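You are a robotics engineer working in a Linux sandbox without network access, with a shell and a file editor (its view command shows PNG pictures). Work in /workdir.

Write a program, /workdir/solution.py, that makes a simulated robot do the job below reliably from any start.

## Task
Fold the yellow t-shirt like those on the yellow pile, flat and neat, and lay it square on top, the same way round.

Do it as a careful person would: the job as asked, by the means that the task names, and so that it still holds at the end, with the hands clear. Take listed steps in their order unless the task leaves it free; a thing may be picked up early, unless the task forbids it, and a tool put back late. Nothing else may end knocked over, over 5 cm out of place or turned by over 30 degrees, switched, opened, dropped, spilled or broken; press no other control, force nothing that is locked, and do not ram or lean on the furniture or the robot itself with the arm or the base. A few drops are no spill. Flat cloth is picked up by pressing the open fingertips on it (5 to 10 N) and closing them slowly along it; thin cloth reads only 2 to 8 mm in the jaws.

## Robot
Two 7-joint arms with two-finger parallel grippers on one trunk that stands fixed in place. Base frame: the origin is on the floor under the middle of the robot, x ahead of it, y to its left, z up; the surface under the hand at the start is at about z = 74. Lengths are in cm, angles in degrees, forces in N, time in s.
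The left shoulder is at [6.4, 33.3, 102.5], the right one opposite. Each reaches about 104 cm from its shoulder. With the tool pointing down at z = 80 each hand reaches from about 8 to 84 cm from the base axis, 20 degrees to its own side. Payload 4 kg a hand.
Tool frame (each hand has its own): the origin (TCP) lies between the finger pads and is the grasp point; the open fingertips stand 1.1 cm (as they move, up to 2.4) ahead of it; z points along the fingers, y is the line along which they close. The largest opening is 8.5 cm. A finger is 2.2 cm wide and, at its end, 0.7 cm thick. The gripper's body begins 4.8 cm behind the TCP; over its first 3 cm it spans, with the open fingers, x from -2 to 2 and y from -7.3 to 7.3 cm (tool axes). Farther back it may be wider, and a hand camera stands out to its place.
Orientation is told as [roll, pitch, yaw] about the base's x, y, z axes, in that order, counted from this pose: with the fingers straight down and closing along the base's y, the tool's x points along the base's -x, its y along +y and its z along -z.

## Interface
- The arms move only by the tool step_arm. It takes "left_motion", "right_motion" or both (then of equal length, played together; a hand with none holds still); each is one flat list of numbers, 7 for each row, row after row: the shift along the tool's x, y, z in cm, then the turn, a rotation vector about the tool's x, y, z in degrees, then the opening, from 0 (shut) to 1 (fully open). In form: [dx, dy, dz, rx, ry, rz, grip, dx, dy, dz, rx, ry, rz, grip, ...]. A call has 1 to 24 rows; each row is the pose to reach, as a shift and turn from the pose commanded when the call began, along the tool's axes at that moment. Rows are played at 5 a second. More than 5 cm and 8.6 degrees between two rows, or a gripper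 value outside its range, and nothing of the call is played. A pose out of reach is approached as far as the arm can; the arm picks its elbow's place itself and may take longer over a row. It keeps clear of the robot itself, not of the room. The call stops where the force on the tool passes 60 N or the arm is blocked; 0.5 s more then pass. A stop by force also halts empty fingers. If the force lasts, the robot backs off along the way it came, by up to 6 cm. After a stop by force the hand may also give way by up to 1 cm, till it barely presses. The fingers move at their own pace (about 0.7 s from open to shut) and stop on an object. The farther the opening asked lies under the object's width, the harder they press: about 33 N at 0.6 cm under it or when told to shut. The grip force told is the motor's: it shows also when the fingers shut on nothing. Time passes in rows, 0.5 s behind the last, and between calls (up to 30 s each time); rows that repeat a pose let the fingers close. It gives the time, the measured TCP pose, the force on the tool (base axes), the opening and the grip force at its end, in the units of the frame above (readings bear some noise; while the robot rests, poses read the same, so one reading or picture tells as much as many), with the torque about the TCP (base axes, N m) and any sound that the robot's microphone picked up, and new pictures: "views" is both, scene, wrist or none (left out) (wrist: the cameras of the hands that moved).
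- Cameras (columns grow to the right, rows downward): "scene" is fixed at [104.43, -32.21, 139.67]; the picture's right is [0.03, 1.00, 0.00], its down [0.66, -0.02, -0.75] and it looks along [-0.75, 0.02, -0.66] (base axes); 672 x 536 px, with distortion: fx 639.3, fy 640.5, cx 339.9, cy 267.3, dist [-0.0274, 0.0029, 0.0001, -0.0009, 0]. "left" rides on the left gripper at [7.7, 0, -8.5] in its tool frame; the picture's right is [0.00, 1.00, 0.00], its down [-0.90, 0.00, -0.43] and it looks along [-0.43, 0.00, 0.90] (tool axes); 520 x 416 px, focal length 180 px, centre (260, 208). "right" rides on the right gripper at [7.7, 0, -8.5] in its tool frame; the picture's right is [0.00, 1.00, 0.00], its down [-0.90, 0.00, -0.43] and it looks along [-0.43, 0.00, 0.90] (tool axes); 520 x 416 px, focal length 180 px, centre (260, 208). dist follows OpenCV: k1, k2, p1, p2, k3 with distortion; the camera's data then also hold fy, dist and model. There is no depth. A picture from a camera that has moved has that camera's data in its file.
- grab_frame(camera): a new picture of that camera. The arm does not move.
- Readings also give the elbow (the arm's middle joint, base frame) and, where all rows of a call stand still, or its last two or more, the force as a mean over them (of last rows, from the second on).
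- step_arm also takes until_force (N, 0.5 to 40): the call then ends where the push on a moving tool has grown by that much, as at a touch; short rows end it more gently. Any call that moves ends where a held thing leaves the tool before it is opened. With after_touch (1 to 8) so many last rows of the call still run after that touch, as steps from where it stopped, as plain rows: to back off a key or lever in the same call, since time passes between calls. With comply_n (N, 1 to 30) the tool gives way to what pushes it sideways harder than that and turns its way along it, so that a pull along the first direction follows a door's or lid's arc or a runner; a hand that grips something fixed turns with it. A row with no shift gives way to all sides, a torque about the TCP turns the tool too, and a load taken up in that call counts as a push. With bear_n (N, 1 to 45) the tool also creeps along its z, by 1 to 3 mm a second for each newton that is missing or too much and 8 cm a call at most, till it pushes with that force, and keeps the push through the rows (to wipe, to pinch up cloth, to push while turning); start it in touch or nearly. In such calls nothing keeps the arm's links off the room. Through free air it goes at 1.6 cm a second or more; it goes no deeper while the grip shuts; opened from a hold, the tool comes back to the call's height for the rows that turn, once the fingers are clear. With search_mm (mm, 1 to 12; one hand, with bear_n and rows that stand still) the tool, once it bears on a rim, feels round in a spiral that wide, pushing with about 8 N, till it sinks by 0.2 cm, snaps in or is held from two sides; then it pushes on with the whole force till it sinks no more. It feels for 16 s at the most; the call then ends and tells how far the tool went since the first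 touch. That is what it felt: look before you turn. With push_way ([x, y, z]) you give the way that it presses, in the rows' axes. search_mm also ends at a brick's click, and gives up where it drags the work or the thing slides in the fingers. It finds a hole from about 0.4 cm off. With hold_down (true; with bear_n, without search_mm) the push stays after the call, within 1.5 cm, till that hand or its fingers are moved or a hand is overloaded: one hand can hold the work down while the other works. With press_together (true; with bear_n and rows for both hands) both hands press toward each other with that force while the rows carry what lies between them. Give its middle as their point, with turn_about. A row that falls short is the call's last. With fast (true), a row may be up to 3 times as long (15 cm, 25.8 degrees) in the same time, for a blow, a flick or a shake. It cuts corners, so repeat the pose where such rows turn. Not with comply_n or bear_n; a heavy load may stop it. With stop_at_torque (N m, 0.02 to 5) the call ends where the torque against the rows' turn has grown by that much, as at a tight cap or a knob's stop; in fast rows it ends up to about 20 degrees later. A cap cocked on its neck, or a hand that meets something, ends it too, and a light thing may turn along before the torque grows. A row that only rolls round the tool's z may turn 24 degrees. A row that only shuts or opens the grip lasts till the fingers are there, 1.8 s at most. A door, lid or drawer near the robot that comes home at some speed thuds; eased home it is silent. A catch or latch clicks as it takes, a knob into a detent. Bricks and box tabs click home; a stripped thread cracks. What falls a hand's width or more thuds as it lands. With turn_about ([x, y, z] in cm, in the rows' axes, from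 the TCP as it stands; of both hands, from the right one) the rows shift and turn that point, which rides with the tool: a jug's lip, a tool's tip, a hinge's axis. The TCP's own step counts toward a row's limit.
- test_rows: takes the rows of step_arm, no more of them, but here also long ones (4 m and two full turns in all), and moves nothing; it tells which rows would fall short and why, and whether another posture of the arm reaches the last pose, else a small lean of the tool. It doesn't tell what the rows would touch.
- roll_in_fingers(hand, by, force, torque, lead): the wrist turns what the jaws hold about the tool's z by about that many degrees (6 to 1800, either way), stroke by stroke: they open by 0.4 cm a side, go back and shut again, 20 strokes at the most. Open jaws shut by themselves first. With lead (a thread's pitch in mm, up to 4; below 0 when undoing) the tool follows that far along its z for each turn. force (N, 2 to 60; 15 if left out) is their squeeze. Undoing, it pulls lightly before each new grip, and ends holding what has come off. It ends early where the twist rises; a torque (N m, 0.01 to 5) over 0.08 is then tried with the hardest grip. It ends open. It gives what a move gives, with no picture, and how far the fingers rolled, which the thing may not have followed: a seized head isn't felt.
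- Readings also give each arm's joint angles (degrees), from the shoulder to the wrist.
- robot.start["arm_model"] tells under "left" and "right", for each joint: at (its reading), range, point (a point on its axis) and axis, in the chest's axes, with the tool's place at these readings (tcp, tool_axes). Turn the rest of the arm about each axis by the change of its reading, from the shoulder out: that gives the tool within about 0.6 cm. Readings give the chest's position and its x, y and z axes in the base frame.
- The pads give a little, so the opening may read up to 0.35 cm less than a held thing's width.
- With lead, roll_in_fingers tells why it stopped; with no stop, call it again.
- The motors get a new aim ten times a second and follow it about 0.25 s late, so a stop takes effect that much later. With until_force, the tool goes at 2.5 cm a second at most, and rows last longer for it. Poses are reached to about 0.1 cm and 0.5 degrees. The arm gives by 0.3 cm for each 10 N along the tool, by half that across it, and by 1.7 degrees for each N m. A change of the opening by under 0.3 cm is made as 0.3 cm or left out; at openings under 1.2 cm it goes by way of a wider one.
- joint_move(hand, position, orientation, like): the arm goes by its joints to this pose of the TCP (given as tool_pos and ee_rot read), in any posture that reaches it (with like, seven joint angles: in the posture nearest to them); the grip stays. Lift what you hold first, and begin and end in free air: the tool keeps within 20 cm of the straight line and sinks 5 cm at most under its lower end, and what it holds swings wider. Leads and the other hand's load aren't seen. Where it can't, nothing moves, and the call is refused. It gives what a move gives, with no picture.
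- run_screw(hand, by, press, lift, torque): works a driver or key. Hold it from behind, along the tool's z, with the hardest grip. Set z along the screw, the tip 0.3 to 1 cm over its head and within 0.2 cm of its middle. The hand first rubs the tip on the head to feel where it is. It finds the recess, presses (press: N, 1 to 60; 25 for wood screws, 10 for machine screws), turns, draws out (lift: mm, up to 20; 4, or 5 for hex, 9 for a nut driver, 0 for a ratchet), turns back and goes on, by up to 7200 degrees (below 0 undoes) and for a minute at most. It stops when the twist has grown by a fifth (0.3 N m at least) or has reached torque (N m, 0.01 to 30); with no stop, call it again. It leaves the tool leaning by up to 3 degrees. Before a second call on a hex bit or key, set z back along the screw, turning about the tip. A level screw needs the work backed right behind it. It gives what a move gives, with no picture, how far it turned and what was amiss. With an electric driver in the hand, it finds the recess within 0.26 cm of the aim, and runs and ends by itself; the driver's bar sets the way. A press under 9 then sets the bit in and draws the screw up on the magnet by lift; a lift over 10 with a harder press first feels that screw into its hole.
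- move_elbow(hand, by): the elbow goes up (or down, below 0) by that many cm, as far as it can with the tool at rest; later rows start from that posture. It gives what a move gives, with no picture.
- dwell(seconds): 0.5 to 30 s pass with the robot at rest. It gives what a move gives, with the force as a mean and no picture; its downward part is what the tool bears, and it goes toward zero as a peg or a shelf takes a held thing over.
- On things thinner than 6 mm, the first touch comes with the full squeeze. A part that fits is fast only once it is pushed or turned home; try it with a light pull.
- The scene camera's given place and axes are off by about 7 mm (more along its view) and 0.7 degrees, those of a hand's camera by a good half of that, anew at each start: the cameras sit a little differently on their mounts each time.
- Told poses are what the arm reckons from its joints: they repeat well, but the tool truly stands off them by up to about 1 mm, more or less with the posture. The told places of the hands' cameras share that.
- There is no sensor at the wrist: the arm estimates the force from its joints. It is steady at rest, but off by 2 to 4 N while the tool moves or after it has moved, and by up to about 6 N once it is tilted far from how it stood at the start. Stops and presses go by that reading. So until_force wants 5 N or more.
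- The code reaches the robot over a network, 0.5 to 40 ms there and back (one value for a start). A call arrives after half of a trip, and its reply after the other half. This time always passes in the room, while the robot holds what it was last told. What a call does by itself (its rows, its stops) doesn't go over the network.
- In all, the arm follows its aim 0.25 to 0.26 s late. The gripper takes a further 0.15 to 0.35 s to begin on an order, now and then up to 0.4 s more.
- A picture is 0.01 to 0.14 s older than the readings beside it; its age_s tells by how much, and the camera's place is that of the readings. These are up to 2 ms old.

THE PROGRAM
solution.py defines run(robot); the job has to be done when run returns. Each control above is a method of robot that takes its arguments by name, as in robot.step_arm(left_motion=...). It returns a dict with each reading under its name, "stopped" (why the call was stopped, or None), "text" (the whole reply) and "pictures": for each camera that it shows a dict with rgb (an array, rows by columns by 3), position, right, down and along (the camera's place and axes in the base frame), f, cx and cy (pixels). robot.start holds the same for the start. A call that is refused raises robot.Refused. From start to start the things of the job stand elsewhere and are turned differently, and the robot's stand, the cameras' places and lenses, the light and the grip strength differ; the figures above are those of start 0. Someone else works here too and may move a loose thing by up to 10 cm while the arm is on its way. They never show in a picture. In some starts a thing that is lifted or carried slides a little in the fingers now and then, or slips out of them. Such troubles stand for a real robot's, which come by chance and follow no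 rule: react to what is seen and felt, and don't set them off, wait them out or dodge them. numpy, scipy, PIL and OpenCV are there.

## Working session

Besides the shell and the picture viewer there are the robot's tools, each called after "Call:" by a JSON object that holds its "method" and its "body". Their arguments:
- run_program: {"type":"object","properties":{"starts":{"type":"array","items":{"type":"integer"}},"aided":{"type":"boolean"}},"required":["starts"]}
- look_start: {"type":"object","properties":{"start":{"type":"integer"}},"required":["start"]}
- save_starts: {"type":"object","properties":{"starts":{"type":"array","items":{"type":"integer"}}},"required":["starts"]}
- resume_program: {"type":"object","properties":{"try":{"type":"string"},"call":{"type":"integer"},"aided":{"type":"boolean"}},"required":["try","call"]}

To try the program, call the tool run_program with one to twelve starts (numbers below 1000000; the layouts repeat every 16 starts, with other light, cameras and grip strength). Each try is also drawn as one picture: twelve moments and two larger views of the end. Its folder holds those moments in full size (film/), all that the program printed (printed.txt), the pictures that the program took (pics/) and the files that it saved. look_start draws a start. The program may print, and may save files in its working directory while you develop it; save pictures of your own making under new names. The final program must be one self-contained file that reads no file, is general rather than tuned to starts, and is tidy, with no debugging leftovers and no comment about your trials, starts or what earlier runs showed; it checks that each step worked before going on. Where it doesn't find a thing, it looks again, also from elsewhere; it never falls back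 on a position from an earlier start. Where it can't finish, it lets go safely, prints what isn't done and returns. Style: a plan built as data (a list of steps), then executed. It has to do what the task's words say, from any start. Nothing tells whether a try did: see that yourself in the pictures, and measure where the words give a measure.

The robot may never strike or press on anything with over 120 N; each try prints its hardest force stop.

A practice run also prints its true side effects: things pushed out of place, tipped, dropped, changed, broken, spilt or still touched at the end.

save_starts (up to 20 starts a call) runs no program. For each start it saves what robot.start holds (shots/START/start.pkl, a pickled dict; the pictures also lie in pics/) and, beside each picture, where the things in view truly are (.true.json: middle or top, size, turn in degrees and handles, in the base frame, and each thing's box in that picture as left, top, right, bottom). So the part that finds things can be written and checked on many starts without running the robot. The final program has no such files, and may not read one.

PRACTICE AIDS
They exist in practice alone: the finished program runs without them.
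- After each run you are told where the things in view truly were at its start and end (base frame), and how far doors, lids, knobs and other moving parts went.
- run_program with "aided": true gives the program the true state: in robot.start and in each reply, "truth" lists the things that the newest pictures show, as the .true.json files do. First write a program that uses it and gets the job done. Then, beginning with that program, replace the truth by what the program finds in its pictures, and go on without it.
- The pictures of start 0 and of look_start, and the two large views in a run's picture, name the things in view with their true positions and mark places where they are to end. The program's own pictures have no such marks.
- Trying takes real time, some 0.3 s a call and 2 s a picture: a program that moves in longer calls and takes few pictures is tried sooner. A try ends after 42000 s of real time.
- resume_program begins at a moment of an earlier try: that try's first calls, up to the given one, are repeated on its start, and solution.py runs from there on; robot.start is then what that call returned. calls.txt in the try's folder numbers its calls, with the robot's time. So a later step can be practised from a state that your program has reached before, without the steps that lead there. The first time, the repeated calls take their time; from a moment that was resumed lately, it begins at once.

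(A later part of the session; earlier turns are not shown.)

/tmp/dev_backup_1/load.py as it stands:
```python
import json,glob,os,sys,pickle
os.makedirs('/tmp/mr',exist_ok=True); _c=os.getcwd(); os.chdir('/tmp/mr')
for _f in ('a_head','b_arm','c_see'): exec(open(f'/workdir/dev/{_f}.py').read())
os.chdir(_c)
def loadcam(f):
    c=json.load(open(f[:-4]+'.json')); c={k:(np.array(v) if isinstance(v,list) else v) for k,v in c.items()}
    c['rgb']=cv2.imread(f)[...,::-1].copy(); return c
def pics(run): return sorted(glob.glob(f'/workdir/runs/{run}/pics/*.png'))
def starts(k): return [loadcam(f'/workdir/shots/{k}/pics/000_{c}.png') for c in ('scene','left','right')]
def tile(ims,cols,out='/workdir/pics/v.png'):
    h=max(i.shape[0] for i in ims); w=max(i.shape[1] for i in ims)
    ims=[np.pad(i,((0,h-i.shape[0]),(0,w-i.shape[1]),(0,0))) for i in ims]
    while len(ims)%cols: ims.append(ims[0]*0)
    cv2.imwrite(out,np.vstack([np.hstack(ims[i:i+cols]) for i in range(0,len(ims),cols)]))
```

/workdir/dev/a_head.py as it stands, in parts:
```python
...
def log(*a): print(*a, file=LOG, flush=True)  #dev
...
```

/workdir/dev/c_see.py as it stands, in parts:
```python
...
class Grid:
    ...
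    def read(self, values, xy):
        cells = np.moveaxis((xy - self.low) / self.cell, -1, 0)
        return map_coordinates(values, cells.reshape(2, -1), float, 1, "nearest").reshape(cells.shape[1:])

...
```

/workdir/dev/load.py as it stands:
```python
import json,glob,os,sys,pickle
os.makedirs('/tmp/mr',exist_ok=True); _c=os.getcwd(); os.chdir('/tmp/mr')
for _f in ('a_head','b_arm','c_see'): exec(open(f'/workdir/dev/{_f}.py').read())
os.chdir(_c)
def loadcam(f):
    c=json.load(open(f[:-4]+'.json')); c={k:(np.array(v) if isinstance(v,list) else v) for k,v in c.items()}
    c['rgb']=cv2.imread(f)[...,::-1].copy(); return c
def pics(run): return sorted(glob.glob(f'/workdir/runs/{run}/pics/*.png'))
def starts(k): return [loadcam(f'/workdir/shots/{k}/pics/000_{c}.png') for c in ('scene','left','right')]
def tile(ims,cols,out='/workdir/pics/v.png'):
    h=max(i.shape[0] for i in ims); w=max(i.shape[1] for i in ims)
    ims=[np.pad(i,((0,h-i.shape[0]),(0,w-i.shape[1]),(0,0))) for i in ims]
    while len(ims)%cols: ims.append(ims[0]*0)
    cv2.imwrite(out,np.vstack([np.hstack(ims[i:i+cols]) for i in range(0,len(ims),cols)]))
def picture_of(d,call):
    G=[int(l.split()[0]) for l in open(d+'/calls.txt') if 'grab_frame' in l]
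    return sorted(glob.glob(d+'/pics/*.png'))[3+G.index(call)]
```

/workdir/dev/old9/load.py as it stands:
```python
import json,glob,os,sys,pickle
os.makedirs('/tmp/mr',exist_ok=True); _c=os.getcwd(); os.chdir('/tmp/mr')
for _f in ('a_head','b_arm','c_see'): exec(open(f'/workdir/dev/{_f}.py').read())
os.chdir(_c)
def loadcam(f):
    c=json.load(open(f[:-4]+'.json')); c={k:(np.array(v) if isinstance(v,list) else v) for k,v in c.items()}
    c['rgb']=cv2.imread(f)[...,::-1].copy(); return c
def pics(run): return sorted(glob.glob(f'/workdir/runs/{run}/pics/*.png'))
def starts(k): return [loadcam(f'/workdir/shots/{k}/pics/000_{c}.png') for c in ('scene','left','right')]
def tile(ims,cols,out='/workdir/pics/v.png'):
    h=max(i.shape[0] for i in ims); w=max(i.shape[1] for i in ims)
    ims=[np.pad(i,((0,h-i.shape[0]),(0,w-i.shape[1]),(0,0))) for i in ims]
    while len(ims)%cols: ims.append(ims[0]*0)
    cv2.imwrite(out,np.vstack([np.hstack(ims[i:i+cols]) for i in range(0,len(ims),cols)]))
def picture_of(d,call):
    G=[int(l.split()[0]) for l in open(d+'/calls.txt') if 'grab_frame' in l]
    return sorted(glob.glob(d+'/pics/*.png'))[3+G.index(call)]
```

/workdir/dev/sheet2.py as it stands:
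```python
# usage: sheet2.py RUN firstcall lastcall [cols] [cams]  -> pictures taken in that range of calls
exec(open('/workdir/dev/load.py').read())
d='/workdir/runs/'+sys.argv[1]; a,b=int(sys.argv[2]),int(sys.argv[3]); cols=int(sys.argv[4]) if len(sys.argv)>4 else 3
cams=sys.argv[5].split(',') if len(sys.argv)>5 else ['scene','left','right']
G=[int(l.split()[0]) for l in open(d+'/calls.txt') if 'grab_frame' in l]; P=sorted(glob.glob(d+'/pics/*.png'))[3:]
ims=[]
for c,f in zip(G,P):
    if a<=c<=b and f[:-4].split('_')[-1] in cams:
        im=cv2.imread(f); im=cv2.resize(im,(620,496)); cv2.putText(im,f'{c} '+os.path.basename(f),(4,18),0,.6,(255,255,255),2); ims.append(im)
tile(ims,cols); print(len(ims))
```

View /workdir/pics/v.png

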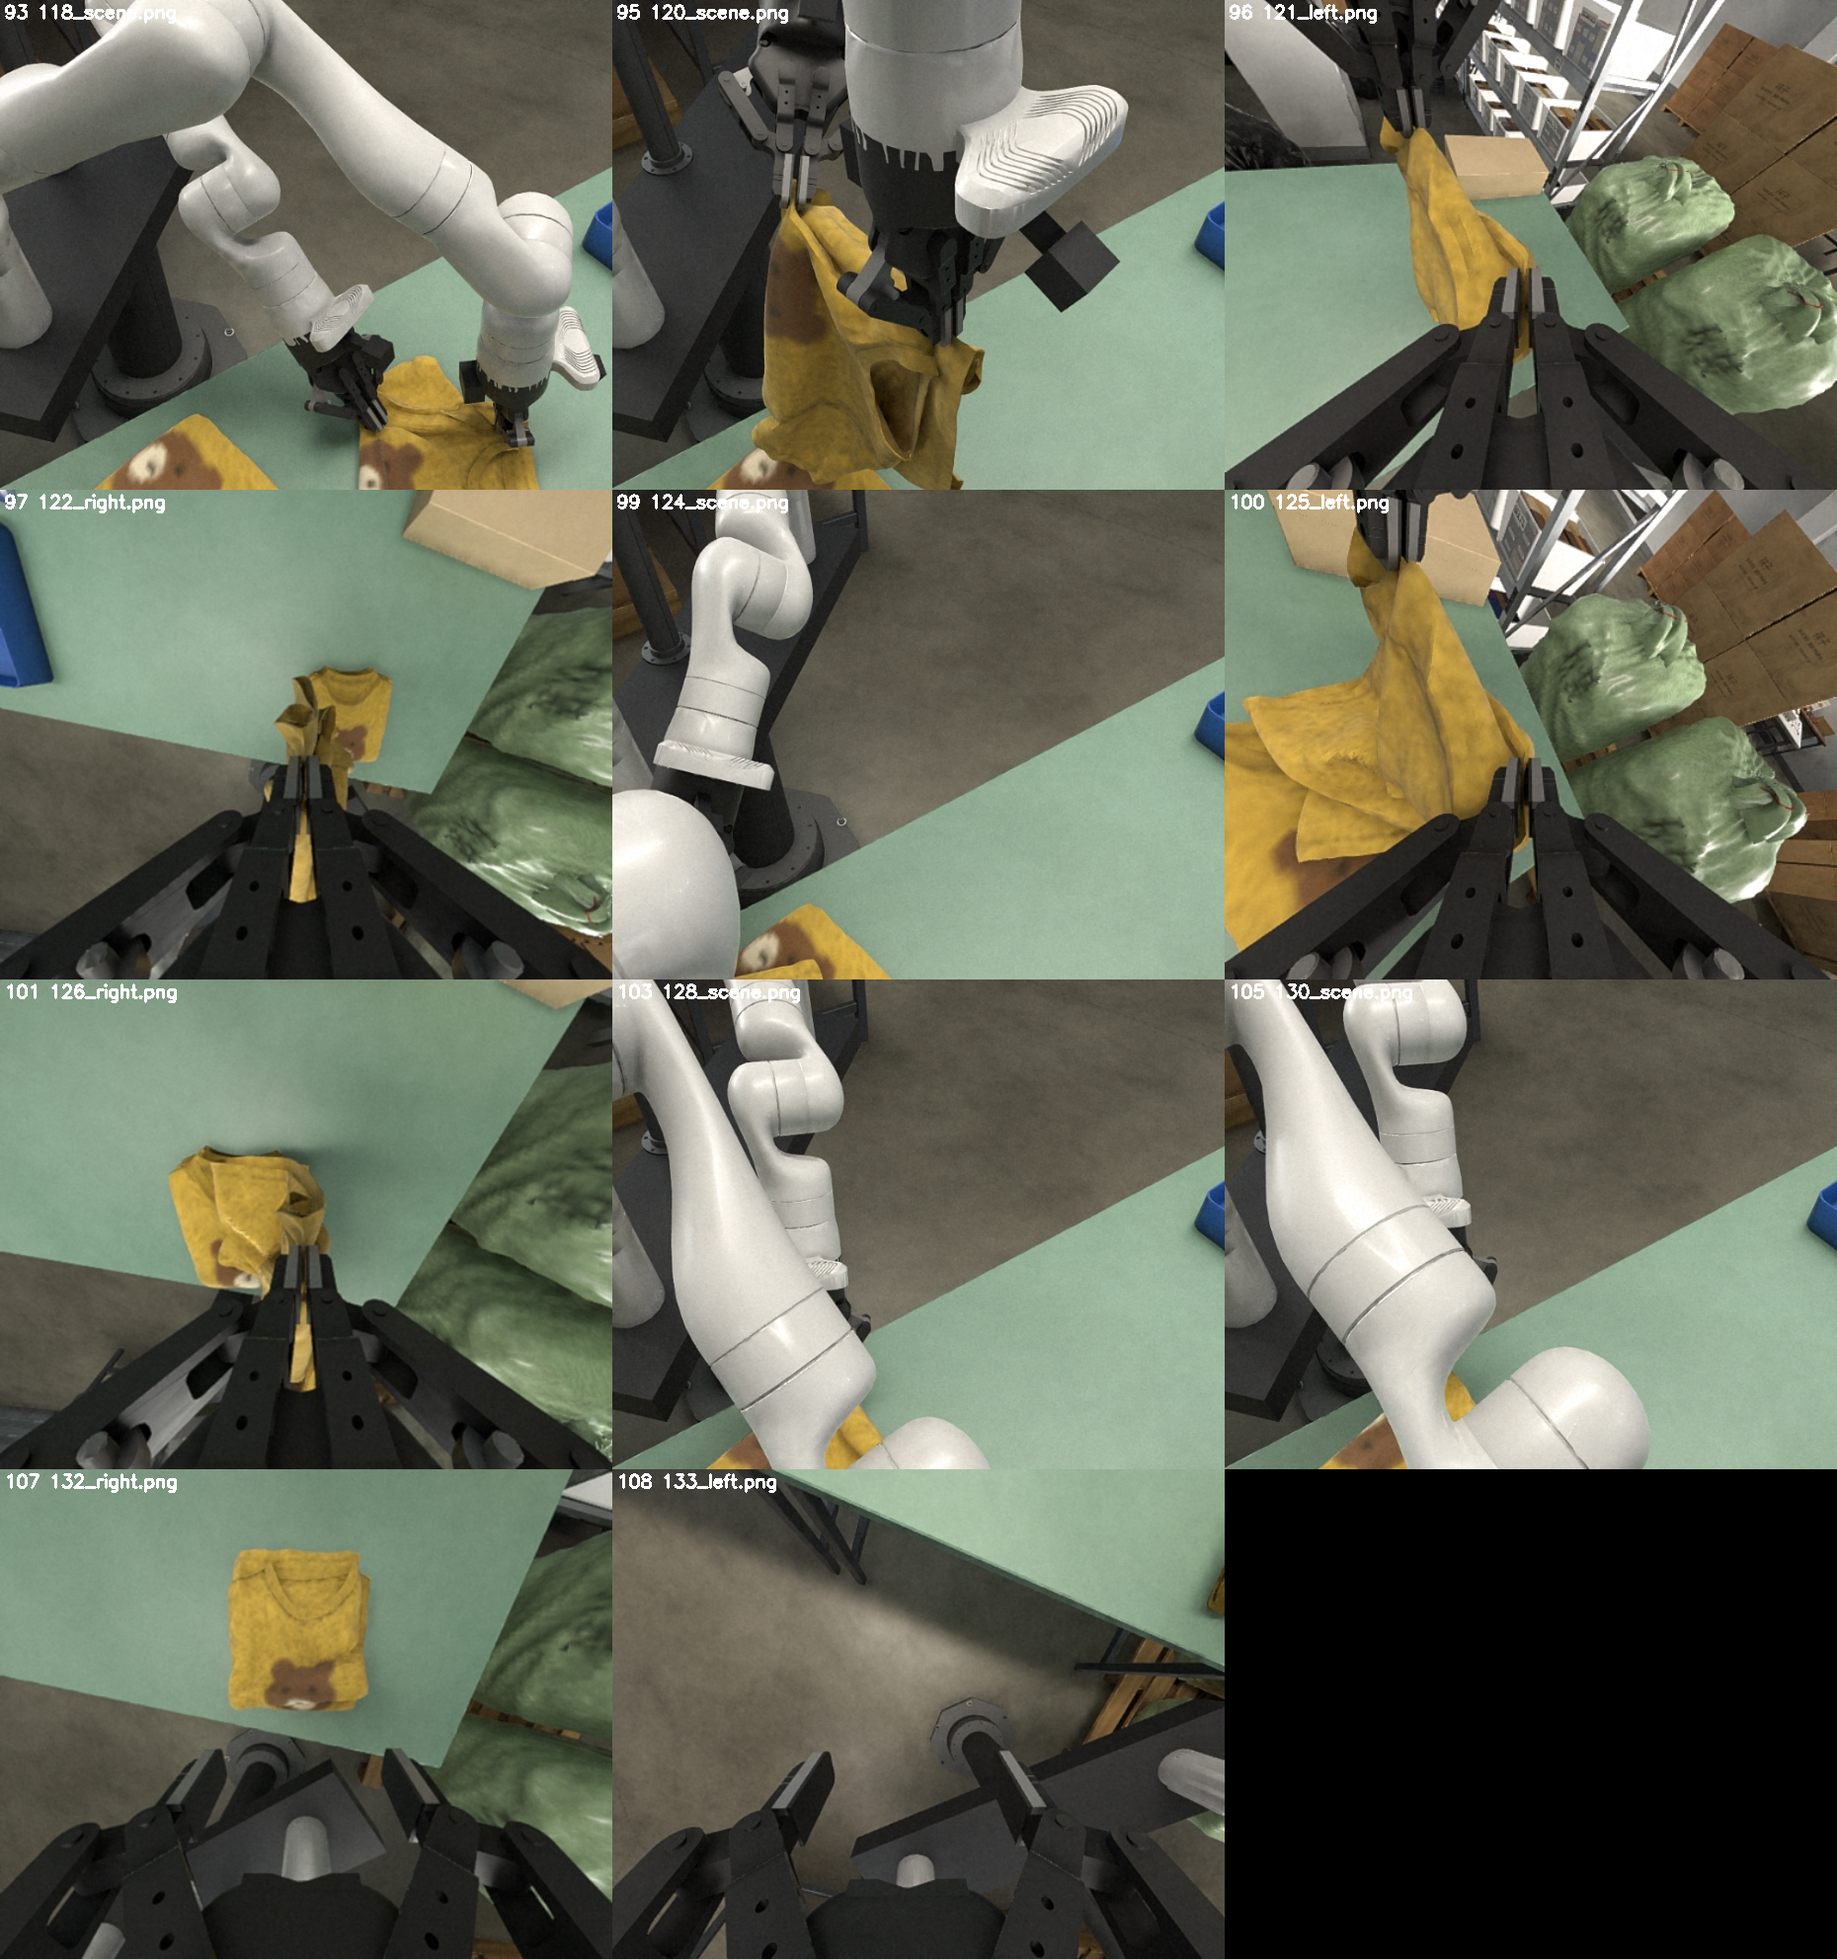

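```bash
cd /workdir; python3 dev/sheet2.py 009_start29 106 120 5; cp pics/v.png pics/a.png; python3 dev/sheet2.py 009_start31 95 109 5; python3 -c "
import cv2,numpy as np
a=cv2.imread('pics/a.png'); b=cv2.imread('pics/v.png'); cv2.imwrite('pics/v.png',cv2.resize(np.vstack([a,b]),None,fx=.65,fy=.65,interpolation=cv2.INTER_AREA))"
```

```text
10
10
```

View /workdir/pics/v.png

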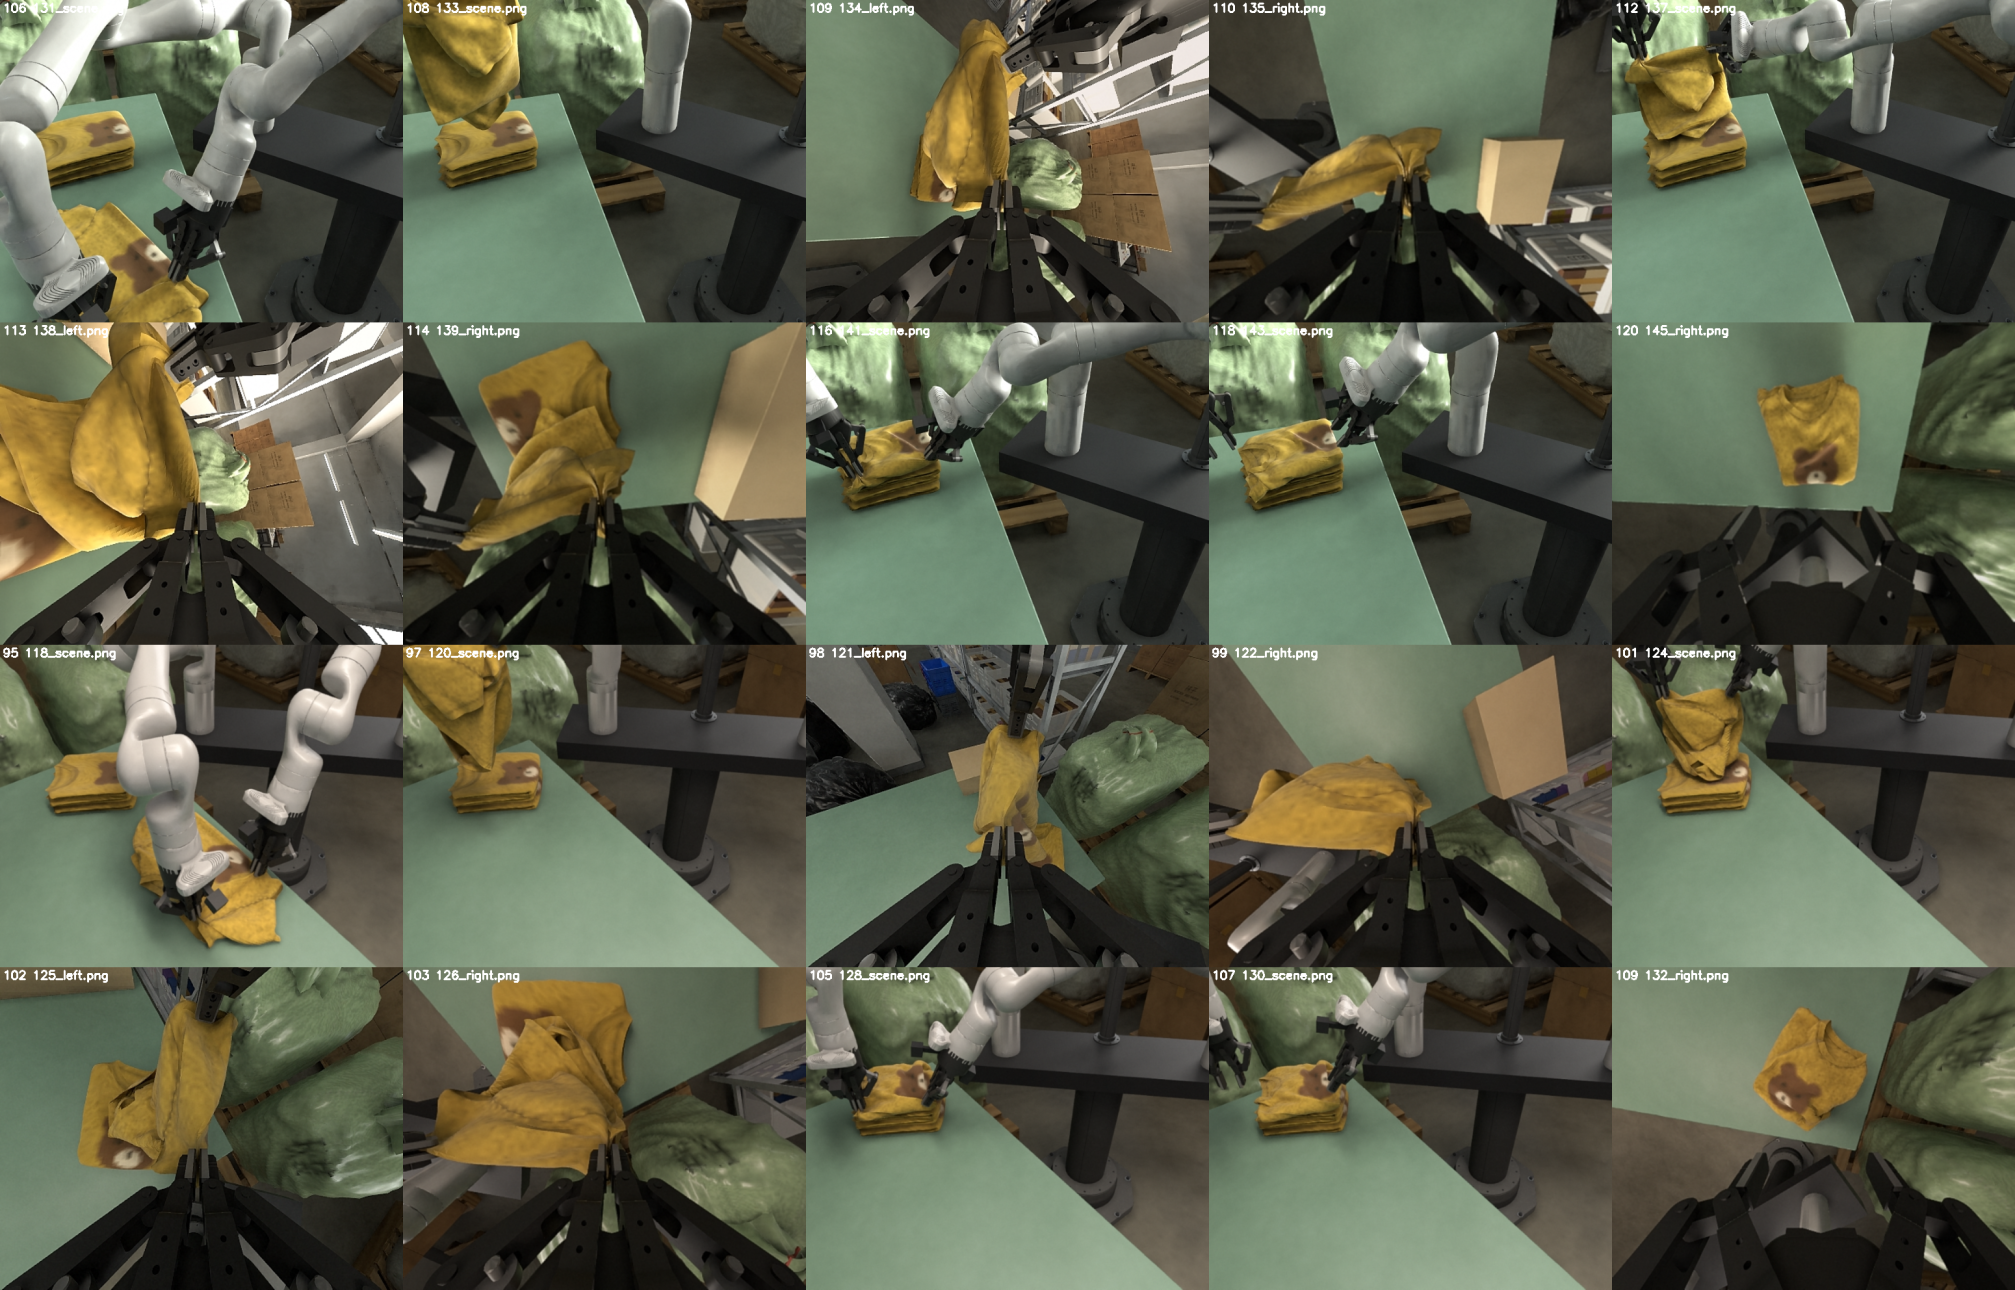

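```bash
cd /workdir; for k in 18 19 21 24 30; do echo "=== $k"; grep -B4 -A4 "SHORT" runs/009_start$k/log.txt | grep -v truth | head -14 | cut -c1-330 | sed 's/np.float64//g'; done
```

```text
=== 18
   pinch left at [75.6, -21.8, 74.9] head -38 lean 30 shift 0.0 touch (0.06, -0.4) F 0.5 5.0 width 0.24 t=61.2
== open the shirt out t=61.2 call 36
   tauten 39.7 -> 48.2 taut True F [-3.8, -2.8, -2.5] [2.6, 3.2, 0.0] w 0.24 0.2
   best frame cost 0.5
   SHORT clock: 68.5
left_tool_pos: [63.56, -17.61, 100.34]
left_ee_rot: [1.3, 26.3, 154.3]
left_force: [-2.1, -1.1, -1.5]
left_torque: [-0.23, -0.26, -0.08]
--
[39] setback t=68.5 
    l: [64.5, -18.1, 98.3] head -26 lean 26 roll 1 F[-2.1, -1.1, -1.5] w0.24 q[59, 53, 46, 45, -35, 65, -2] 
    r: [45.0, -59.9, 97.1] head -11 lean -0 roll 0 F[0.4, 2.9, 0.9] w0.2 q[-175, -54, -86, 83, -54, 97, 71]
== draw the shirt out t=73.7 call 42
=== 19
   pinch left at [76.2, -23.4, 75.0] head -39 lean 34 shift 0.0 touch (0.13, 1.5) F 0.1 6.2 width 0.29 t=77.7
== open the shirt out t=77.7 call 36
   tauten 37.9 -> 48.9 taut False F [-2.6, -2.2, 0.6] [1.0, 1.1, 0.0] w 0.29 0.21
   best frame cost 0.5
   SHORT clock: 86.3
left_tool_pos: [61.39, -16.45, 102.71]
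left_ee_rot: [2.2, 24.1, 157.9]
left_force: [-1.4, -1.3, -0.4]
left_torque: [-0.03, -0.04, 0.15]
--
[39] setback t=86.3 
    l: [62.2, -16.9, 100.6] head -23 lean 24 roll 2 F[-1.4, -1.3, -0.4] w0.29 q[49, 47, 13, 45, -4, 66, -19] 
    r: [44.2, -60.1, 98.7] head -7 lean 0 roll 0 F[-0.3, 1.2, -0.2] w0.21 q[-176, -53, -84, 82, -54, 99, 76]
== draw the shirt out t=90.2 call 42
=== 21
    l: [82.1, -19.0, 76.1] head -25 lean 40 roll -0 F[-1.0, -1.2, 0.5] w0.44 q[47, 81, 46, 30, -46, 38, -1] 
    r: [72.8, -66.9, 75.5] head -4 lean 8 roll 0 F[-1.3, 3.2, 0.9] w0.15 q[-38, 78, -50, 29, 48, 75, 12]
   corner [-7.7, -0.9] 31.4
   SHORT clock: 182.8
left_tool_pos: [46.49, -43.43, 81.85]
left_ee_rot: [0.3, 36.1, 118.0]
left_force: [-1.1, 2.1, -4.6]
left_torque: [-0.53, -0.28, 0.09]
=== 24
   tauten 18.5 -> 21.6 taut True F [-1.2, -4.1, 0.9] [0.0, 5.3, -0.7] w 0.35 0.24
[95] laid, turn 110 t=200.1 
    l: [61.0, -18.2, 75.6] head -23 lean 20 roll -0 F[14.2, 0.9, 1.9] w0.35 q[50, 62, 10, 58, -1, 42, -24] 
    r: [81.5, -19.0, 75.1] head 70 lean 30 roll -1 F[-15.7, 2.7, -1.7] w0.27 q[-12, 81, -52, 33, 24, 65, 66]
   SHORT clock: 203.0
left_tool_pos: [61.68, -17.25, 78.29]
left_ee_rot: [-0.8, 21.5, 157.5]
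left_force: [1.9, -2.6, 0.0]
left_torque: [0.62, 0.17, 0.12]
--
   SETBACK an arm fell short
[96] setback t=203.0 
    l: [62.5, -17.5, 76.2] head -22 lean 21 roll -1 F[1.9, -2.6, 0.0] w1.35 q[50, 62, 11, 58, 0, 42, -24] 
    r: [80.8, -19.0, 75.0] head 71 lean 29 roll -2 F[-3.0, 2.4, -0.8] w1.35 q[-12, 81, -52, 32, 24, 66, 66]
=== 30
   pinch left at [69.0, -24.5, 74.8] head -42 lean 24 shift 0.0 touch (-0.01, 3.6) F 1.3 6.0 width 0.45 t=53.1
== open the shirt out t=53.1 call 27
   tauten 37.2 -> 47.7 taut True F [-1.0, -1.5, 1.6] [3.2, 5.0, 0.3] w 0.53 0.25
   best frame cost 0.6
   SHORT clock: 62.3
left_tool_pos: [54.49, -24.45, 103.22]
left_ee_rot: [8.3, 22.0, 150.3]
left_force: [-0.8, -3.2, 0.5]
left_torque: [-0.06, 0.03, 0.02]
--
   SETBACK an arm fell short
[30] setback t=62.3 
    l: [55.1, -25.2, 101.1] head -33 lean 22 roll 8 F[-0.8, -3.2, 0.5] w0.53 q[70, 66, 101, 41, 89, -94, -176] 
    r: [50.1, -72.6, 103.1] head -15 lean 6 roll -1 F[0.9, 5.2, -1.9] w0.25 q[-60, 41, -40, 54, 22, 86, 15]
```

```bash
cd /workdir; for k in 18 30 21; do echo "=== $k"; grep -v "truth\|^left_\|pile cand" runs/009_start$k/log.txt | cut -c1-170 | sed 's/np.float64//g' | head -$((k==18?32:78)); done; head -45 runs/009_start18/calls.txt | cut -c1-150 | tail -32
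```

```text
=== 18
start 9 {'half': 22.3, 'outer': -0.9, 'inner': 2.5, 'step': 0.3, 'hsweep': 1.5, 'rest': 2.0, 'lsweep': 1.5, 'rsweep': 3.0}
== map the table t=0.0 call 0
== find the pile t=3.1 call 3
== choose the working place t=13.6 call 9
   PLACES spot [5.3, 22.0] up 80 cost 1.3; pile [46.7, 27.4] up -33 to [41.6, 15.3] own [2.3, -13.0] cost 2.9 lean 30; early 0.0 late 0.5
== clear the working place t=13.6 call 9
   push [2.3, -13.0] from [45.6, -84.1] roll 0 lean 0
[14] pushed, blocked False t=28.6 
    l: [47.8, 13.7, 105.9] head -25 lean 12 roll 0 F[-2.4, 0.4, -0.6] w8.52 q[70, 16, 60, 90, -17, 71, 17] 
    r: [40.3, -69.4, 75.4] head -78 lean 0 roll -0 F[2.4, -3.3, 3.8] w4.56 q[-67, 50, -33, 94, 34, 46, -59]
== pick up the shirt t=32.6 call 18
   pinch right at [63.9, -20.5, 74.4] head 12 lean 0 shift 0.0 touch (0.14, 4.6) F 1.7 5.9 width 0.2 t=42.6
== draw the shirt out t=42.6 call 26
   pinch left at [75.6, -21.8, 74.9] head -38 lean 30 shift 0.0 touch (0.06, -0.4) F 0.5 5.0 width 0.24 t=61.2
== open the shirt out t=61.2 call 36
   tauten 39.7 -> 48.2 taut True F [-3.8, -2.8, -2.5] [2.6, 3.2, 0.0] w 0.24 0.2
   best frame cost 0.5
   SHORT clock: 68.5
right_tool_pos: 
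   SETBACK an arm fell short
[39] setback t=68.5 
    l: [64.5, -18.1, 98.3] head -26 lean 26 roll 1 F[-2.1, -1.1, -1.5] w0.24 q[59, 53, 46, 45, -35, 65, -2] 
    r: [45.0, -59.9, 97.1] head -11 lean -0 roll 0 F[0.4, 2.9, 0.9] w0.2 q[-175, -54, -86, 83, -54, 97, 71]
== draw the shirt out t=73.7 call 42
   SHORT clock: 74.4
right_tool_pos: 
   SETBACK an arm fell short
[43] setback t=74.4 
    l: [47.8, 13.6, 105.9] head -25 lean 12 roll 0 F[-2.0, -0.3, -1.6] w8.52 q[67, 15, 56, 90, -16, 70, 15] 
    r: [45.1, -59.9, 99.6] head -10 lean -0 roll 0 F[1.2, 0.8, 0.6] w0.2 q[-176, -51, -88, 79, -51, 98, 68]
== draw the shirt out t=78.9 call 46
   SHORT clock: 79.6
=== 30
start 0 {'half': 21.9, 'outer': 0.3, 'inner': 2.8, 'step': 0.45, 'hsweep': 0.3, 'rest': 1.6, 'lsweep': 0.3, 'rsweep': 3.0}
== map the table t=0.0 call 0
== find the pile t=4.7 call 3
== choose the working place t=13.0 call 9
   PLACES spot [7.2, 23.8] up 85 cost 1.8; pile [59.5, 24.0] up 29 to [44.0, 12.8] own [-19.1, -2.1] cost 3.9 lean 28; early 7.3 late 0.9
== clear the working place t=13.0 call 9
== pick up the shirt t=13.0 call 9
   pinch right at [67.7, -41.3, 74.4] head -7 lean -0 shift 0.0 touch (-0.12, 0.5) F -0.9 5.5 width 0.48 t=29.4
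== draw the shirt out t=29.4 call 17
   pinch left at [69.0, -24.5, 74.8] head -42 lean 24 shift 0.0 touch (-0.01, 3.6) F 1.3 6.0 width 0.45 t=53.1
== open the shirt out t=53.1 call 27
   tauten 37.2 -> 47.7 taut True F [-1.0, -1.5, 1.6] [3.2, 5.0, 0.3] w 0.53 0.25
   best frame cost 0.6
   SHORT clock: 62.3
left hand out of
   SETBACK an arm fell short
[30] setback t=62.3 
    l: [55.1, -25.2, 101.1] head -33 lean 22 roll 8 F[-0.8, -3.2, 0.5] w0.53 q[70, 66, 101, 41, 89, -94, -176] 
    r: [50.1, -72.6, 103.1] head -15 lean 6 roll -1 F[0.9, 5.2, -1.9] w0.25 q[-60, 41, -40, 54, 22, 86, 15]
   SHORT clock: 65.2
left hand out of 
   SHORT clock: 67.9
left hand out of 
   SHORT clock: 70.2
left hand out of 
== pick up the shirt t=70.2 call 34
   FLIPPED left [74.1, 53.4, 117.6, 89.4, 119.3, -105.3, -124.8]
   pinch right at [60.7, -57.8, 74.4] head -25 lean 0 shift 0.0 touch (0.07, 2.0) F -0.4 6.2 width 0.25 t=97.7
== draw the shirt out t=97.7 call 45
   pinch left at [71.6, -21.1, 74.8] head -40 lean 24 shift 0.0 touch (-0.13, 2.5) F 1.3 7.4 width 0.36 t=120.4
== open the shirt out t=120.4 call 55
   tauten 41.7 -> 48.9 taut False F [-1.0, -1.0, 1.8] [3.0, 3.0, 0.2] w 0.39 0.25
   best frame cost 0.6
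[59] laid, turn 52 t=132.1 
    l: [69.4, -22.0, 75.9] head -21 lean 24 roll -0 F[1.2, -1.6, 0.7] w0.39 q[56, 80, 59, 30, -54, 61, -11] 
    r: [85.5, -68.0, 75.9] head 6 lean 34 roll 0 F[0.6, 3.0, -1.0] w0.25 q[-38, 80, -35, 26, 15, 49, 38]
   corner [-13.6, 10.2] 24.3
   pinch right at [54.2, -39.1, 74.4] head -7 lean -0 shift 0.0 touch (-0.13, 1.4) F 0.6 6.9 width 0.45 t=144.6
== lay the shirt by its hem t=144.6 call 68
   tauten 23.2 -> 29.7 taut True F [-1.5, -2.6, 1.7] [3.5, 3.1, -0.5] w 0.39 0.45
   SETBACK stopped in row 19 (left hand): the held thing left the tool; the commanded pose is now the measured one
[71] setback t=153.4 
    l: [84.0, -11.4, 117.8] head -49 lean 64 roll -1 F[-1.5, 4.7, 2.6] w0.0 q[32, 49, 35, 41, -75, 50, 58] 
    r: [102.7, -34.3, 117.0] head 30 lean 39 roll 45 F[2.4, -0.3, -3.5] w0.39 q[-17, 63, -58, 31, 48, 28, 51]
== draw the shirt out t=157.6 call 74
   pinch left at [70.9, -31.3, 75.0] head -45 lean 36 shift 0.0 touch (0.39, 3.8) F 2.0 7.3 width 0.45 t=178.1
== open the shirt out t=178.1 call 84
   tauten 33.2 -> 44.6 taut False F [-2.5, -1.4, 1.6] [3.0, 3.8, 0.3] w 0.53 0.39
   best frame cost 3.1
[88] laid, turn 30 t=190.2 
    l: [81.5, -23.0, 76.1] head -27 lean 44 roll 0 F[-0.7, -1.1, 2.7] w0.53 q[49, 83, 48, 30, -50, 33, 0] 
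    r: [73.3, -66.9, 75.6] head 2 lean 10 roll 0 F[0.7, 3.8, 1.1] w0.39 q[-36, 74, -33, 32, 28, 70, 23]
   corner [-5.1, 6.0] 26.6
   pinch left at [56.4, -48.0, 75.1] head -58 lean 46 shift 0.0 touch (-0.14, 4.0) F 1.2 6.8 width 0.39 t=208.0
== lay the shirt by its hem t=208.0 call 97
   tauten 25.5 -> 34.4 taut True F [0.9, 1.3, 1.5] [-1.3, 1.6, -0.6] w 0.39 0.36
[101] laid, turn -2 t=222.7 
    l: [44.7, -40.8, 75.5] head -61 lean 22 roll 0 F[1.5, 0.7, 1.8] w0.39 q[71, 76, 40, 31, -44, 58, 11] 
    r: [66.2, -67.0, 75.1] head -0 lean -0 roll 0 F[-2.3, 2.8, 1.6] w0.36 q[-37, 71, -26, 38, 26, 74, 20]
== spread the shirt face up t=225.0 call 103
[105] t=228.2 FLAT top 2.29 max 5.8 low 4.14 wrinkles 0.25 area 838 print 0 at [-0.8, 22.3] middle [-0.1, 16.4] turn 13
   next by hem False costs 134.3 83.0 grips [[5.8, 40.6], [-4.9, 37.4]]
   SETBACK the shirt does not come to lie flat
[105] setback t=228.2 
    l: [47.9, 13.2, 105.8] head -26 lean 12 roll 0 F[0.4, 1.8, 1.0] w8.51 q[73, 18, 65, 90, -20, 71, 20] 
    r: [60.9, -40.7, 114.0] head -8 lean 10 roll 0 F[0.8, 0.1, -0.6] w8.51 q[-23, 30, -33, 50, 18, 94, -10]
== pick up the shirt t=235.3 call 108
   pinch right at [71.1, -29.8, 74.4] head 3 lean 0 shift 0.0 touch (-0.09, 2.5) F 1.2 6.1 width 0.25 t=250.8
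== draw the shirt out t=250.8 call 116
   pinch left at [76.8, -28.3, 75.1] head -41 lean 43 shift 0.0 touch (-0.03, 3.5) F 1.3 7.1 width 0.39 t=273.2
== open the shirt out t=273.2 call 126
   tauten 39.3 -> 48.8 taut False F [-2.4, 0.0, 1.6] [3.0, 2.3, -0.7] w 0.25 0.25
   best frame cost 0.6
[130] laid, turn 64 t=286.4 
    l: [69.3, -21.9, 75.9] head -11 lean 28 roll 0 F[0.3, -2.6, 2.1] w0.25 q[59, 78, 54, 34, -42, 55, -26] 
    r: [85.6, -67.9, 76.0] head 6 lean 34 roll 0 F[-0.5, 2.1, -2.0] w0.25 q[-37, 80, -33, 27, 12, 49, 39]
   corner [-4.8, 6.6] 29.9
   pinch right at [57.0, -48.3, 74.4] head -16 lean 0 shift 0.0 touch (-0.11, 2.6) F 0.6 7.2 width 0.36 t=304.7
=== 21
start 12 {'half': 21.9, 'outer': 0.3, 'inner': 2.8, 'step': 0.45, 'hsweep': 1.5, 'rest': 1.6, 'lsweep': 1.5, 'rsweep': 1.0}
== map the table t=0.0 call 0
== find the pile t=3.1 call 3
== choose the working place t=13.2 call 9
   PLACES spot [5.0, 23.2] up 85 cost 1.7; pile [45.5, 24.1] up 29 to [45.4, 14.0] own [-5.0, -8.8] cost 4.5 lean 30; early 0.1 late 1.4
== clear the working place t=13.2 call 9
   push [-1.8, -8.8] from [55.7, -73.4] roll 0 lean 0
[14] pushed, blocked False t=26.9 
    l: [47.6, 13.0, 105.9] head -26 lean 12 roll -0 F[0.8, 1.7, -1.8] w8.51 q[78, 20, 74, 90, -24, 73, 24] 
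    r: [45.5, -68.4, 75.4] head -17 lean 0 roll 0 F[0.5, -0.3, 2.5] w4.51 q[-68, 59, -50, 87, 50, 59, -12]
   push [-3.8, 0.5] from [29.5, -77.3] roll 0 lean 0
[22] pushed, blocked False t=43.0 
    l: [47.6, 13.0, 105.9] head -26 lean 12 roll -0 F[0.2, 1.4, -0.2] w8.51 q[78, 20, 74, 90, -24, 73, 24] 
    r: [31.8, -71.3, 75.4] head -106 lean -0 roll -0 F[-0.6, 0.2, 0.7] w4.49 q[-74, 45, -28, 102, 30, 40, -76]
== pick up the shirt t=47.1 call 26
   pinch right at [70.2, -42.1, 74.4] head -8 lean -0 shift 0.0 touch (0.12, 2.8) F 0.8 6.3 width 0.2 t=65.7
== draw the shirt out t=65.7 call 34
   pinch left at [74.7, -26.5, 75.0] head -41 lean 36 shift 0.0 touch (0.11, 0.2) F -1.8 4.0 width 0.4 t=87.5
== open the shirt out t=87.5 call 44
   tauten 37.6 -> 47.2 taut True F [-0.7, 0.1, -2.8] [0.9, 3.3, 0.2] w 0.44 0.2
   best frame cost 0.5
[48] laid, turn 61 t=100.8 
    l: [71.7, -23.5, 75.9] head -21 lean 30 roll -0 F[1.8, -3.1, -1.1] w0.44 q[56, 80, 54, 30, -47, 53, -14] 
    r: [86.9, -67.3, 75.8] head -3 lean 34 roll -0 F[-2.8, 5.6, 0.5] w0.2 q[-37, 81, -48, 30, 39, 46, 17]
   corner [-13.9, 15.3] 18.7
   pinch right at [58.5, -33.9, 75.1] head -1 lean 40 shift 0.0 touch (-0.16, 1.6) F -1.0 7.7 width 0.35 t=124.3
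== lay the shirt by its hem t=124.3 call 57
   tauten 17.2 -> 21.9 taut True F [-1.5, -1.0, 0.5] [2.0, 3.9, -0.1] w 0.4 0.35
   SETBACK stopped in row 7 (left hand): the held thing left the tool; the commanded pose is now the measured one
[61] setback t=138.2 
    l: [61.0, -33.5, 89.7] head -59 lean 39 roll -0 F[-0.2, 1.9, -1.5] w0.0 q[60, 60, 34, 51, -54, 42, 39] 
    r: [74.6, -50.3, 89.5] head 60 lean 12 roll 13 F[-0.6, 0.5, -1.3] w0.2 q[-40, 63, -65, 55, 51, 70, 55]
== draw the shirt out t=142.8 call 64
   pinch left at [72.0, -20.1, 74.8] head -39 lean 24 shift 0.0 touch (-0.15, -0.4) F 0.2 6.6 width 0.4 t=165.0
== open the shirt out t=165.0 call 74
   tauten 40.9 -> 48.8 taut False F [-3.0, -3.0, -1.7] [1.0, 3.4, -1.1] w 0.44 0.15
   best frame cost 2.7
[78] laid, turn 23 t=176.7 
    l: [82.1, -19.0, 76.1] head -25 lean 40 roll -0 F[-1.0, -1.2, 0.5] w0.44 q[47, 81, 46, 30, -46, 38, -1] 
    r: [72.8, -66.9, 75.5] head -4 lean 8 roll 0 F[-1.3, 3.2, 0.9] w0.15 q[-38, 78, -50, 29, 48, 75, 12]
   corner [-7.7, -0.9] 31.4
   SHORT clock: 182.8
right_tool_pos: 
   SETBACK an arm fell short
[82] setback t=182.8 
    l: [47.1, -44.6, 80.0] head -62 lean 36 roll 0 F[-1.1, 2.1, -4.6] w3.52 q[73, 70, 36, 45, -49, 39, 23] 
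    r: [72.8, -67.0, 75.5] head -3 lean 8 roll 0 F[-0.3, 0.5, -0.4] w0.15 q[-38, 78, -50, 29, 48, 75, 12]
== pick up the shirt t=189.1 call 85
   pinch right at [74.2, -27.0, 74.4] head 5 lean -0 shift 0.0 touch (-0.11, 1.1) F 0.3 5.2 width 0.33 t=206.3
== draw the shirt out t=206.3 call 93
   pinch left at [77.9, -28.6, 75.1] head -41 lean 44 shift 0.0 touch (0.03, 1.1) F 0.2 2.9 width 0.44 t=224.4
== open the shirt out t=224.4 call 103
   tauten 38.4 -> 46.6 taut True F [-1.1, 0.0, -1.5] [2.1, 2.1, 0.3] w 0.44 0.33
   best frame cost 0.5
[107] laid, turn 68 t=236.5 
    l: [71.9, -23.6, 76.0] head -11 lean 34 roll -0 F[2.1, -1.5, -0.2] w0.44 q[60, 81, 57, 30, -40, 51, -30] 
    r: [86.9, -66.9, 75.9] head -3 lean 32 roll -0 F[-4.1, 4.6, -0.3] w0.33 q[-36, 83, -52, 26, 43, 50, 17]
   corner [-2.4, 9.6] 25.9
   pinch right at [60.8, -46.1, 74.4] head -14 lean -0 shift 0.0 touch (0.07, 2.6) F -0.2 5.6 width 0.44 t=250.3
== lay the shirt by its hem t=250.3 call 116
   tauten 25.5 -> 30.3 taut True F [-1.9, -0.6, -1.9] [2.1, 3.3, -1.6] w 0.44 0.44
[120] laid, turn 65 t=264.6 
    l: [46.4, -39.9, 75.7] head -61 lean 23 roll -0 F[6.2, -2.1, 3.2] w0.35 q[70, 74, 36, 34, -40, 55, 14] 
    r: [64.5, -63.4, 75.1] head 52 lean -1 roll -0 F[-5.6, 8.5, 0.3] w0.4 q[-44, 73, -54, 50, 53, 76, 56]
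== spread the shirt face up t=267.6 call 122
[124] t=270.9 FLAT top 3.99 max 8.3 low 4.57 wrinkles 0.61 area 690 print 54 at [-3.9, 24.4] middle [4.8, 15.1] turn -11
   SETBACK the shirt does not come to lie flat
[124] setback t=270.9 
    l: [47.6, 12.7, 106.0] head -26 lean 12 roll -0 F[0.9, 1.9, 0.7] w8.47 q[71, 16, 61, 89, -18, 71, 17] 
    r: [60.8, -39.3, 114.0] head -6 lean 10 roll -0 F[0.4, 0.7, 0.3] w8.51 q[-1, 26, 12, 52, -6, 92, 4]
   push [1.8, 8.8] from [19.7, -57.7] roll -5 lean 10
[133] pushed, blocked False t=292.6 
    l: [47.5, 12.9, 106.0] head -26 lean 12 roll -0 F[1.5, 0.5, -1.6] w8.51 q[71, 16, 60, 90, -17, 70, 16] 
    r: [30.2, -62.2, 75.6] head -14 lean 10 roll 0 F[-6.6, 4.8, 13.9] w4.55 q[-57, 33, -1, 127, -26, 14, 67]
   push [4.8, -0.1] from [44.5, -51.6] roll 0 lean 10
[141] pushed, blocked False t=306.9 
    l: [47.6, 12.9, 105.9] head -26 lean 12 roll -0 F[0.7, 0.6, -0.6] w8.51 q[71, 16, 60, 90, -17, 70, 16] 
    r: [43.2, -58.7, 75.6] head -100 lean 10 roll -0 F[0.9, 4.5, 7.3] w4.55 q[13, 60, 70, 111, -63, 54, -15]
14 28.6 s step_arm
15 28.6 s grab_frame
16 29.7 s step_arm
17 32.6 s step_arm
18 32.6 s grab_frame
19 34.5 s step_arm
20 34.5 s grab_frame
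21 35.8 s step_arm
22 36.7 s step_arm
23 38.6 s step_arm
24 39.3 s step_arm
25 42.6 s step_arm
26 42.6 s grab_frame
27 48.1 s step_arm
28 50.7 s step_arm
29 53.0 s step_arm
30 53.0 s grab_frame
31 55.1 s step_arm
32 56.0 s step_arm
33 57.6 s step_arm
34 58.3 s step_arm
35 61.2 s step_arm
36 61.2 s grab_frame
37 62.9 s step_arm
38 66.7 s step_arm
39 68.5 s step_arm
40 68.5 s grab_frame
41 72.0 s step_arm
42 73.7 s step_arm
43 74.4 s step_arm
44 74.4 s grab_frame
45 77.7 s step_arm
```

```bash
cd /workdir; for k in 22 29; do python3 - <<E
import re
L=open('runs/009_start$k/log.txt').read()
steps={int(c):n for n,c in re.findall(r'== (.*) t=\S+ call (\d+)',L)}
t0=0; out=''
for l in open('runs/009_start$k/calls.txt'):
    p=l.split(); c=int(p[0]); t=float(p[1])
    if c-1 in steps: out+='\n'+steps[c-1][:22]+': '
    if 'grab' not in l: out+=f'{t-t0:.1f}{"J" if "joint" in l else ""} '
    t0=t
print(out)
E
done; grep -h "SHORT" -A0 runs/009_start*/log.txt | head -3; ls runs/009_start22 | head -30; cat runs/009_start22/pics/005_*.json | head -30
```

```text
map the table: 3.3 
find the pile: 2.7 1.7 2.7 1.1 1.6 
clear the working plac: 3.7 1.9 3.7 6.1 2.0 1.0 3.6 
pick up the shirt: 3.5 2.2 1.7 2.1 0.7 7.2 
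draw the shirt out: 5.4 2.7 2.3 2.2 1.8 1.5 0.8 7.1 
open the shirt out: 1.7 3.6 5.4 2.4 2.1 2.1 1.2 1.0 1.3 0.7 3.0 
lay the shirt by its h: 1.2 2.4 6.1 4.1 3.8 
spread the shirt face : 3.3 2.4 1.7 1.5 0.7 7.5 1.7 1.7 6.3 4.2 2.5 3.1 
fold the shirt in half: 2.8 1.1 1.5 0.7 8.2 1.1 2.2 5.4 2.5 2.9 
bring the pile in reac: 2.1 
take the halved shirt: 2.0 3.0 1.0 1.5 0.7 7.7 
fold the shirt's sides: 4.3 3.5 2.8 2.9 
check the shirt on the: 2.6 
put the pile back: 2.4 1.1 3.8 5.3 2.5 1.0 1.5 

map the table: 2.9 
find the pile: 2.4 1.7 2.8 0.9 1.1 
clear the working plac: 2.7 1.2 3.7 5.4 2.1 0.9 1.9 
pick up the shirt: 1.4 2.7 0.9 2.2 0.8 8.6 
draw the shirt out: 5.5 2.1 2.2 1.4 1.7 1.2 0.8 3.4 
open the shirt out: 0.9 4.2 5.4 1.7 2.5 3.1 1.9 0.9 1.4 0.8 8.0 
lay the shirt by its h: 1.1 2.5 5.9 3.9 3.0 
spread the shirt face : 3.0 2.7 1.6 1.5 0.7 3.7 1.7 2.4 5.5 3.5 2.5 3.1 3.0 1.1 1.3 0.8 2.4 1.0 2.8 5.5 3.7 3.1 3.1 
fold the shirt in half: 2.8 1.6 1.5 0.7 3.6 1.7 1.9 5.6 1.1 2.7 2.9 
bring the pile in reac: 1.9 
take the halved shirt: 2.0 3.0 1.0 1.6 0.7 7.2 
fold the shirt's sides: 4.7 3.5 3.5 2.7 
check the shirt on the: 3.0 
put the pile back: 1.8 1.1 3.8 5.3 1.7 0.9 2.2 
   SHORT clock: 68.5
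--
   SHORT clock: 74.4
calls.txt
film
film.png
log.txt
map.png
pics
printed.txt
solution.py
v009_pile.png
v018_pile.png
v020_tip.png
v030_tail.png
v043_corner.png
v057_flat.png
v069_flat.png
v081_halved.png
v084_pile.png
v087_halved.png
v107_pile.png
v107_stacked.png
v118_pile.pngcat: 'runs/009_start22/pics/005_*.json': No such file or directory
```

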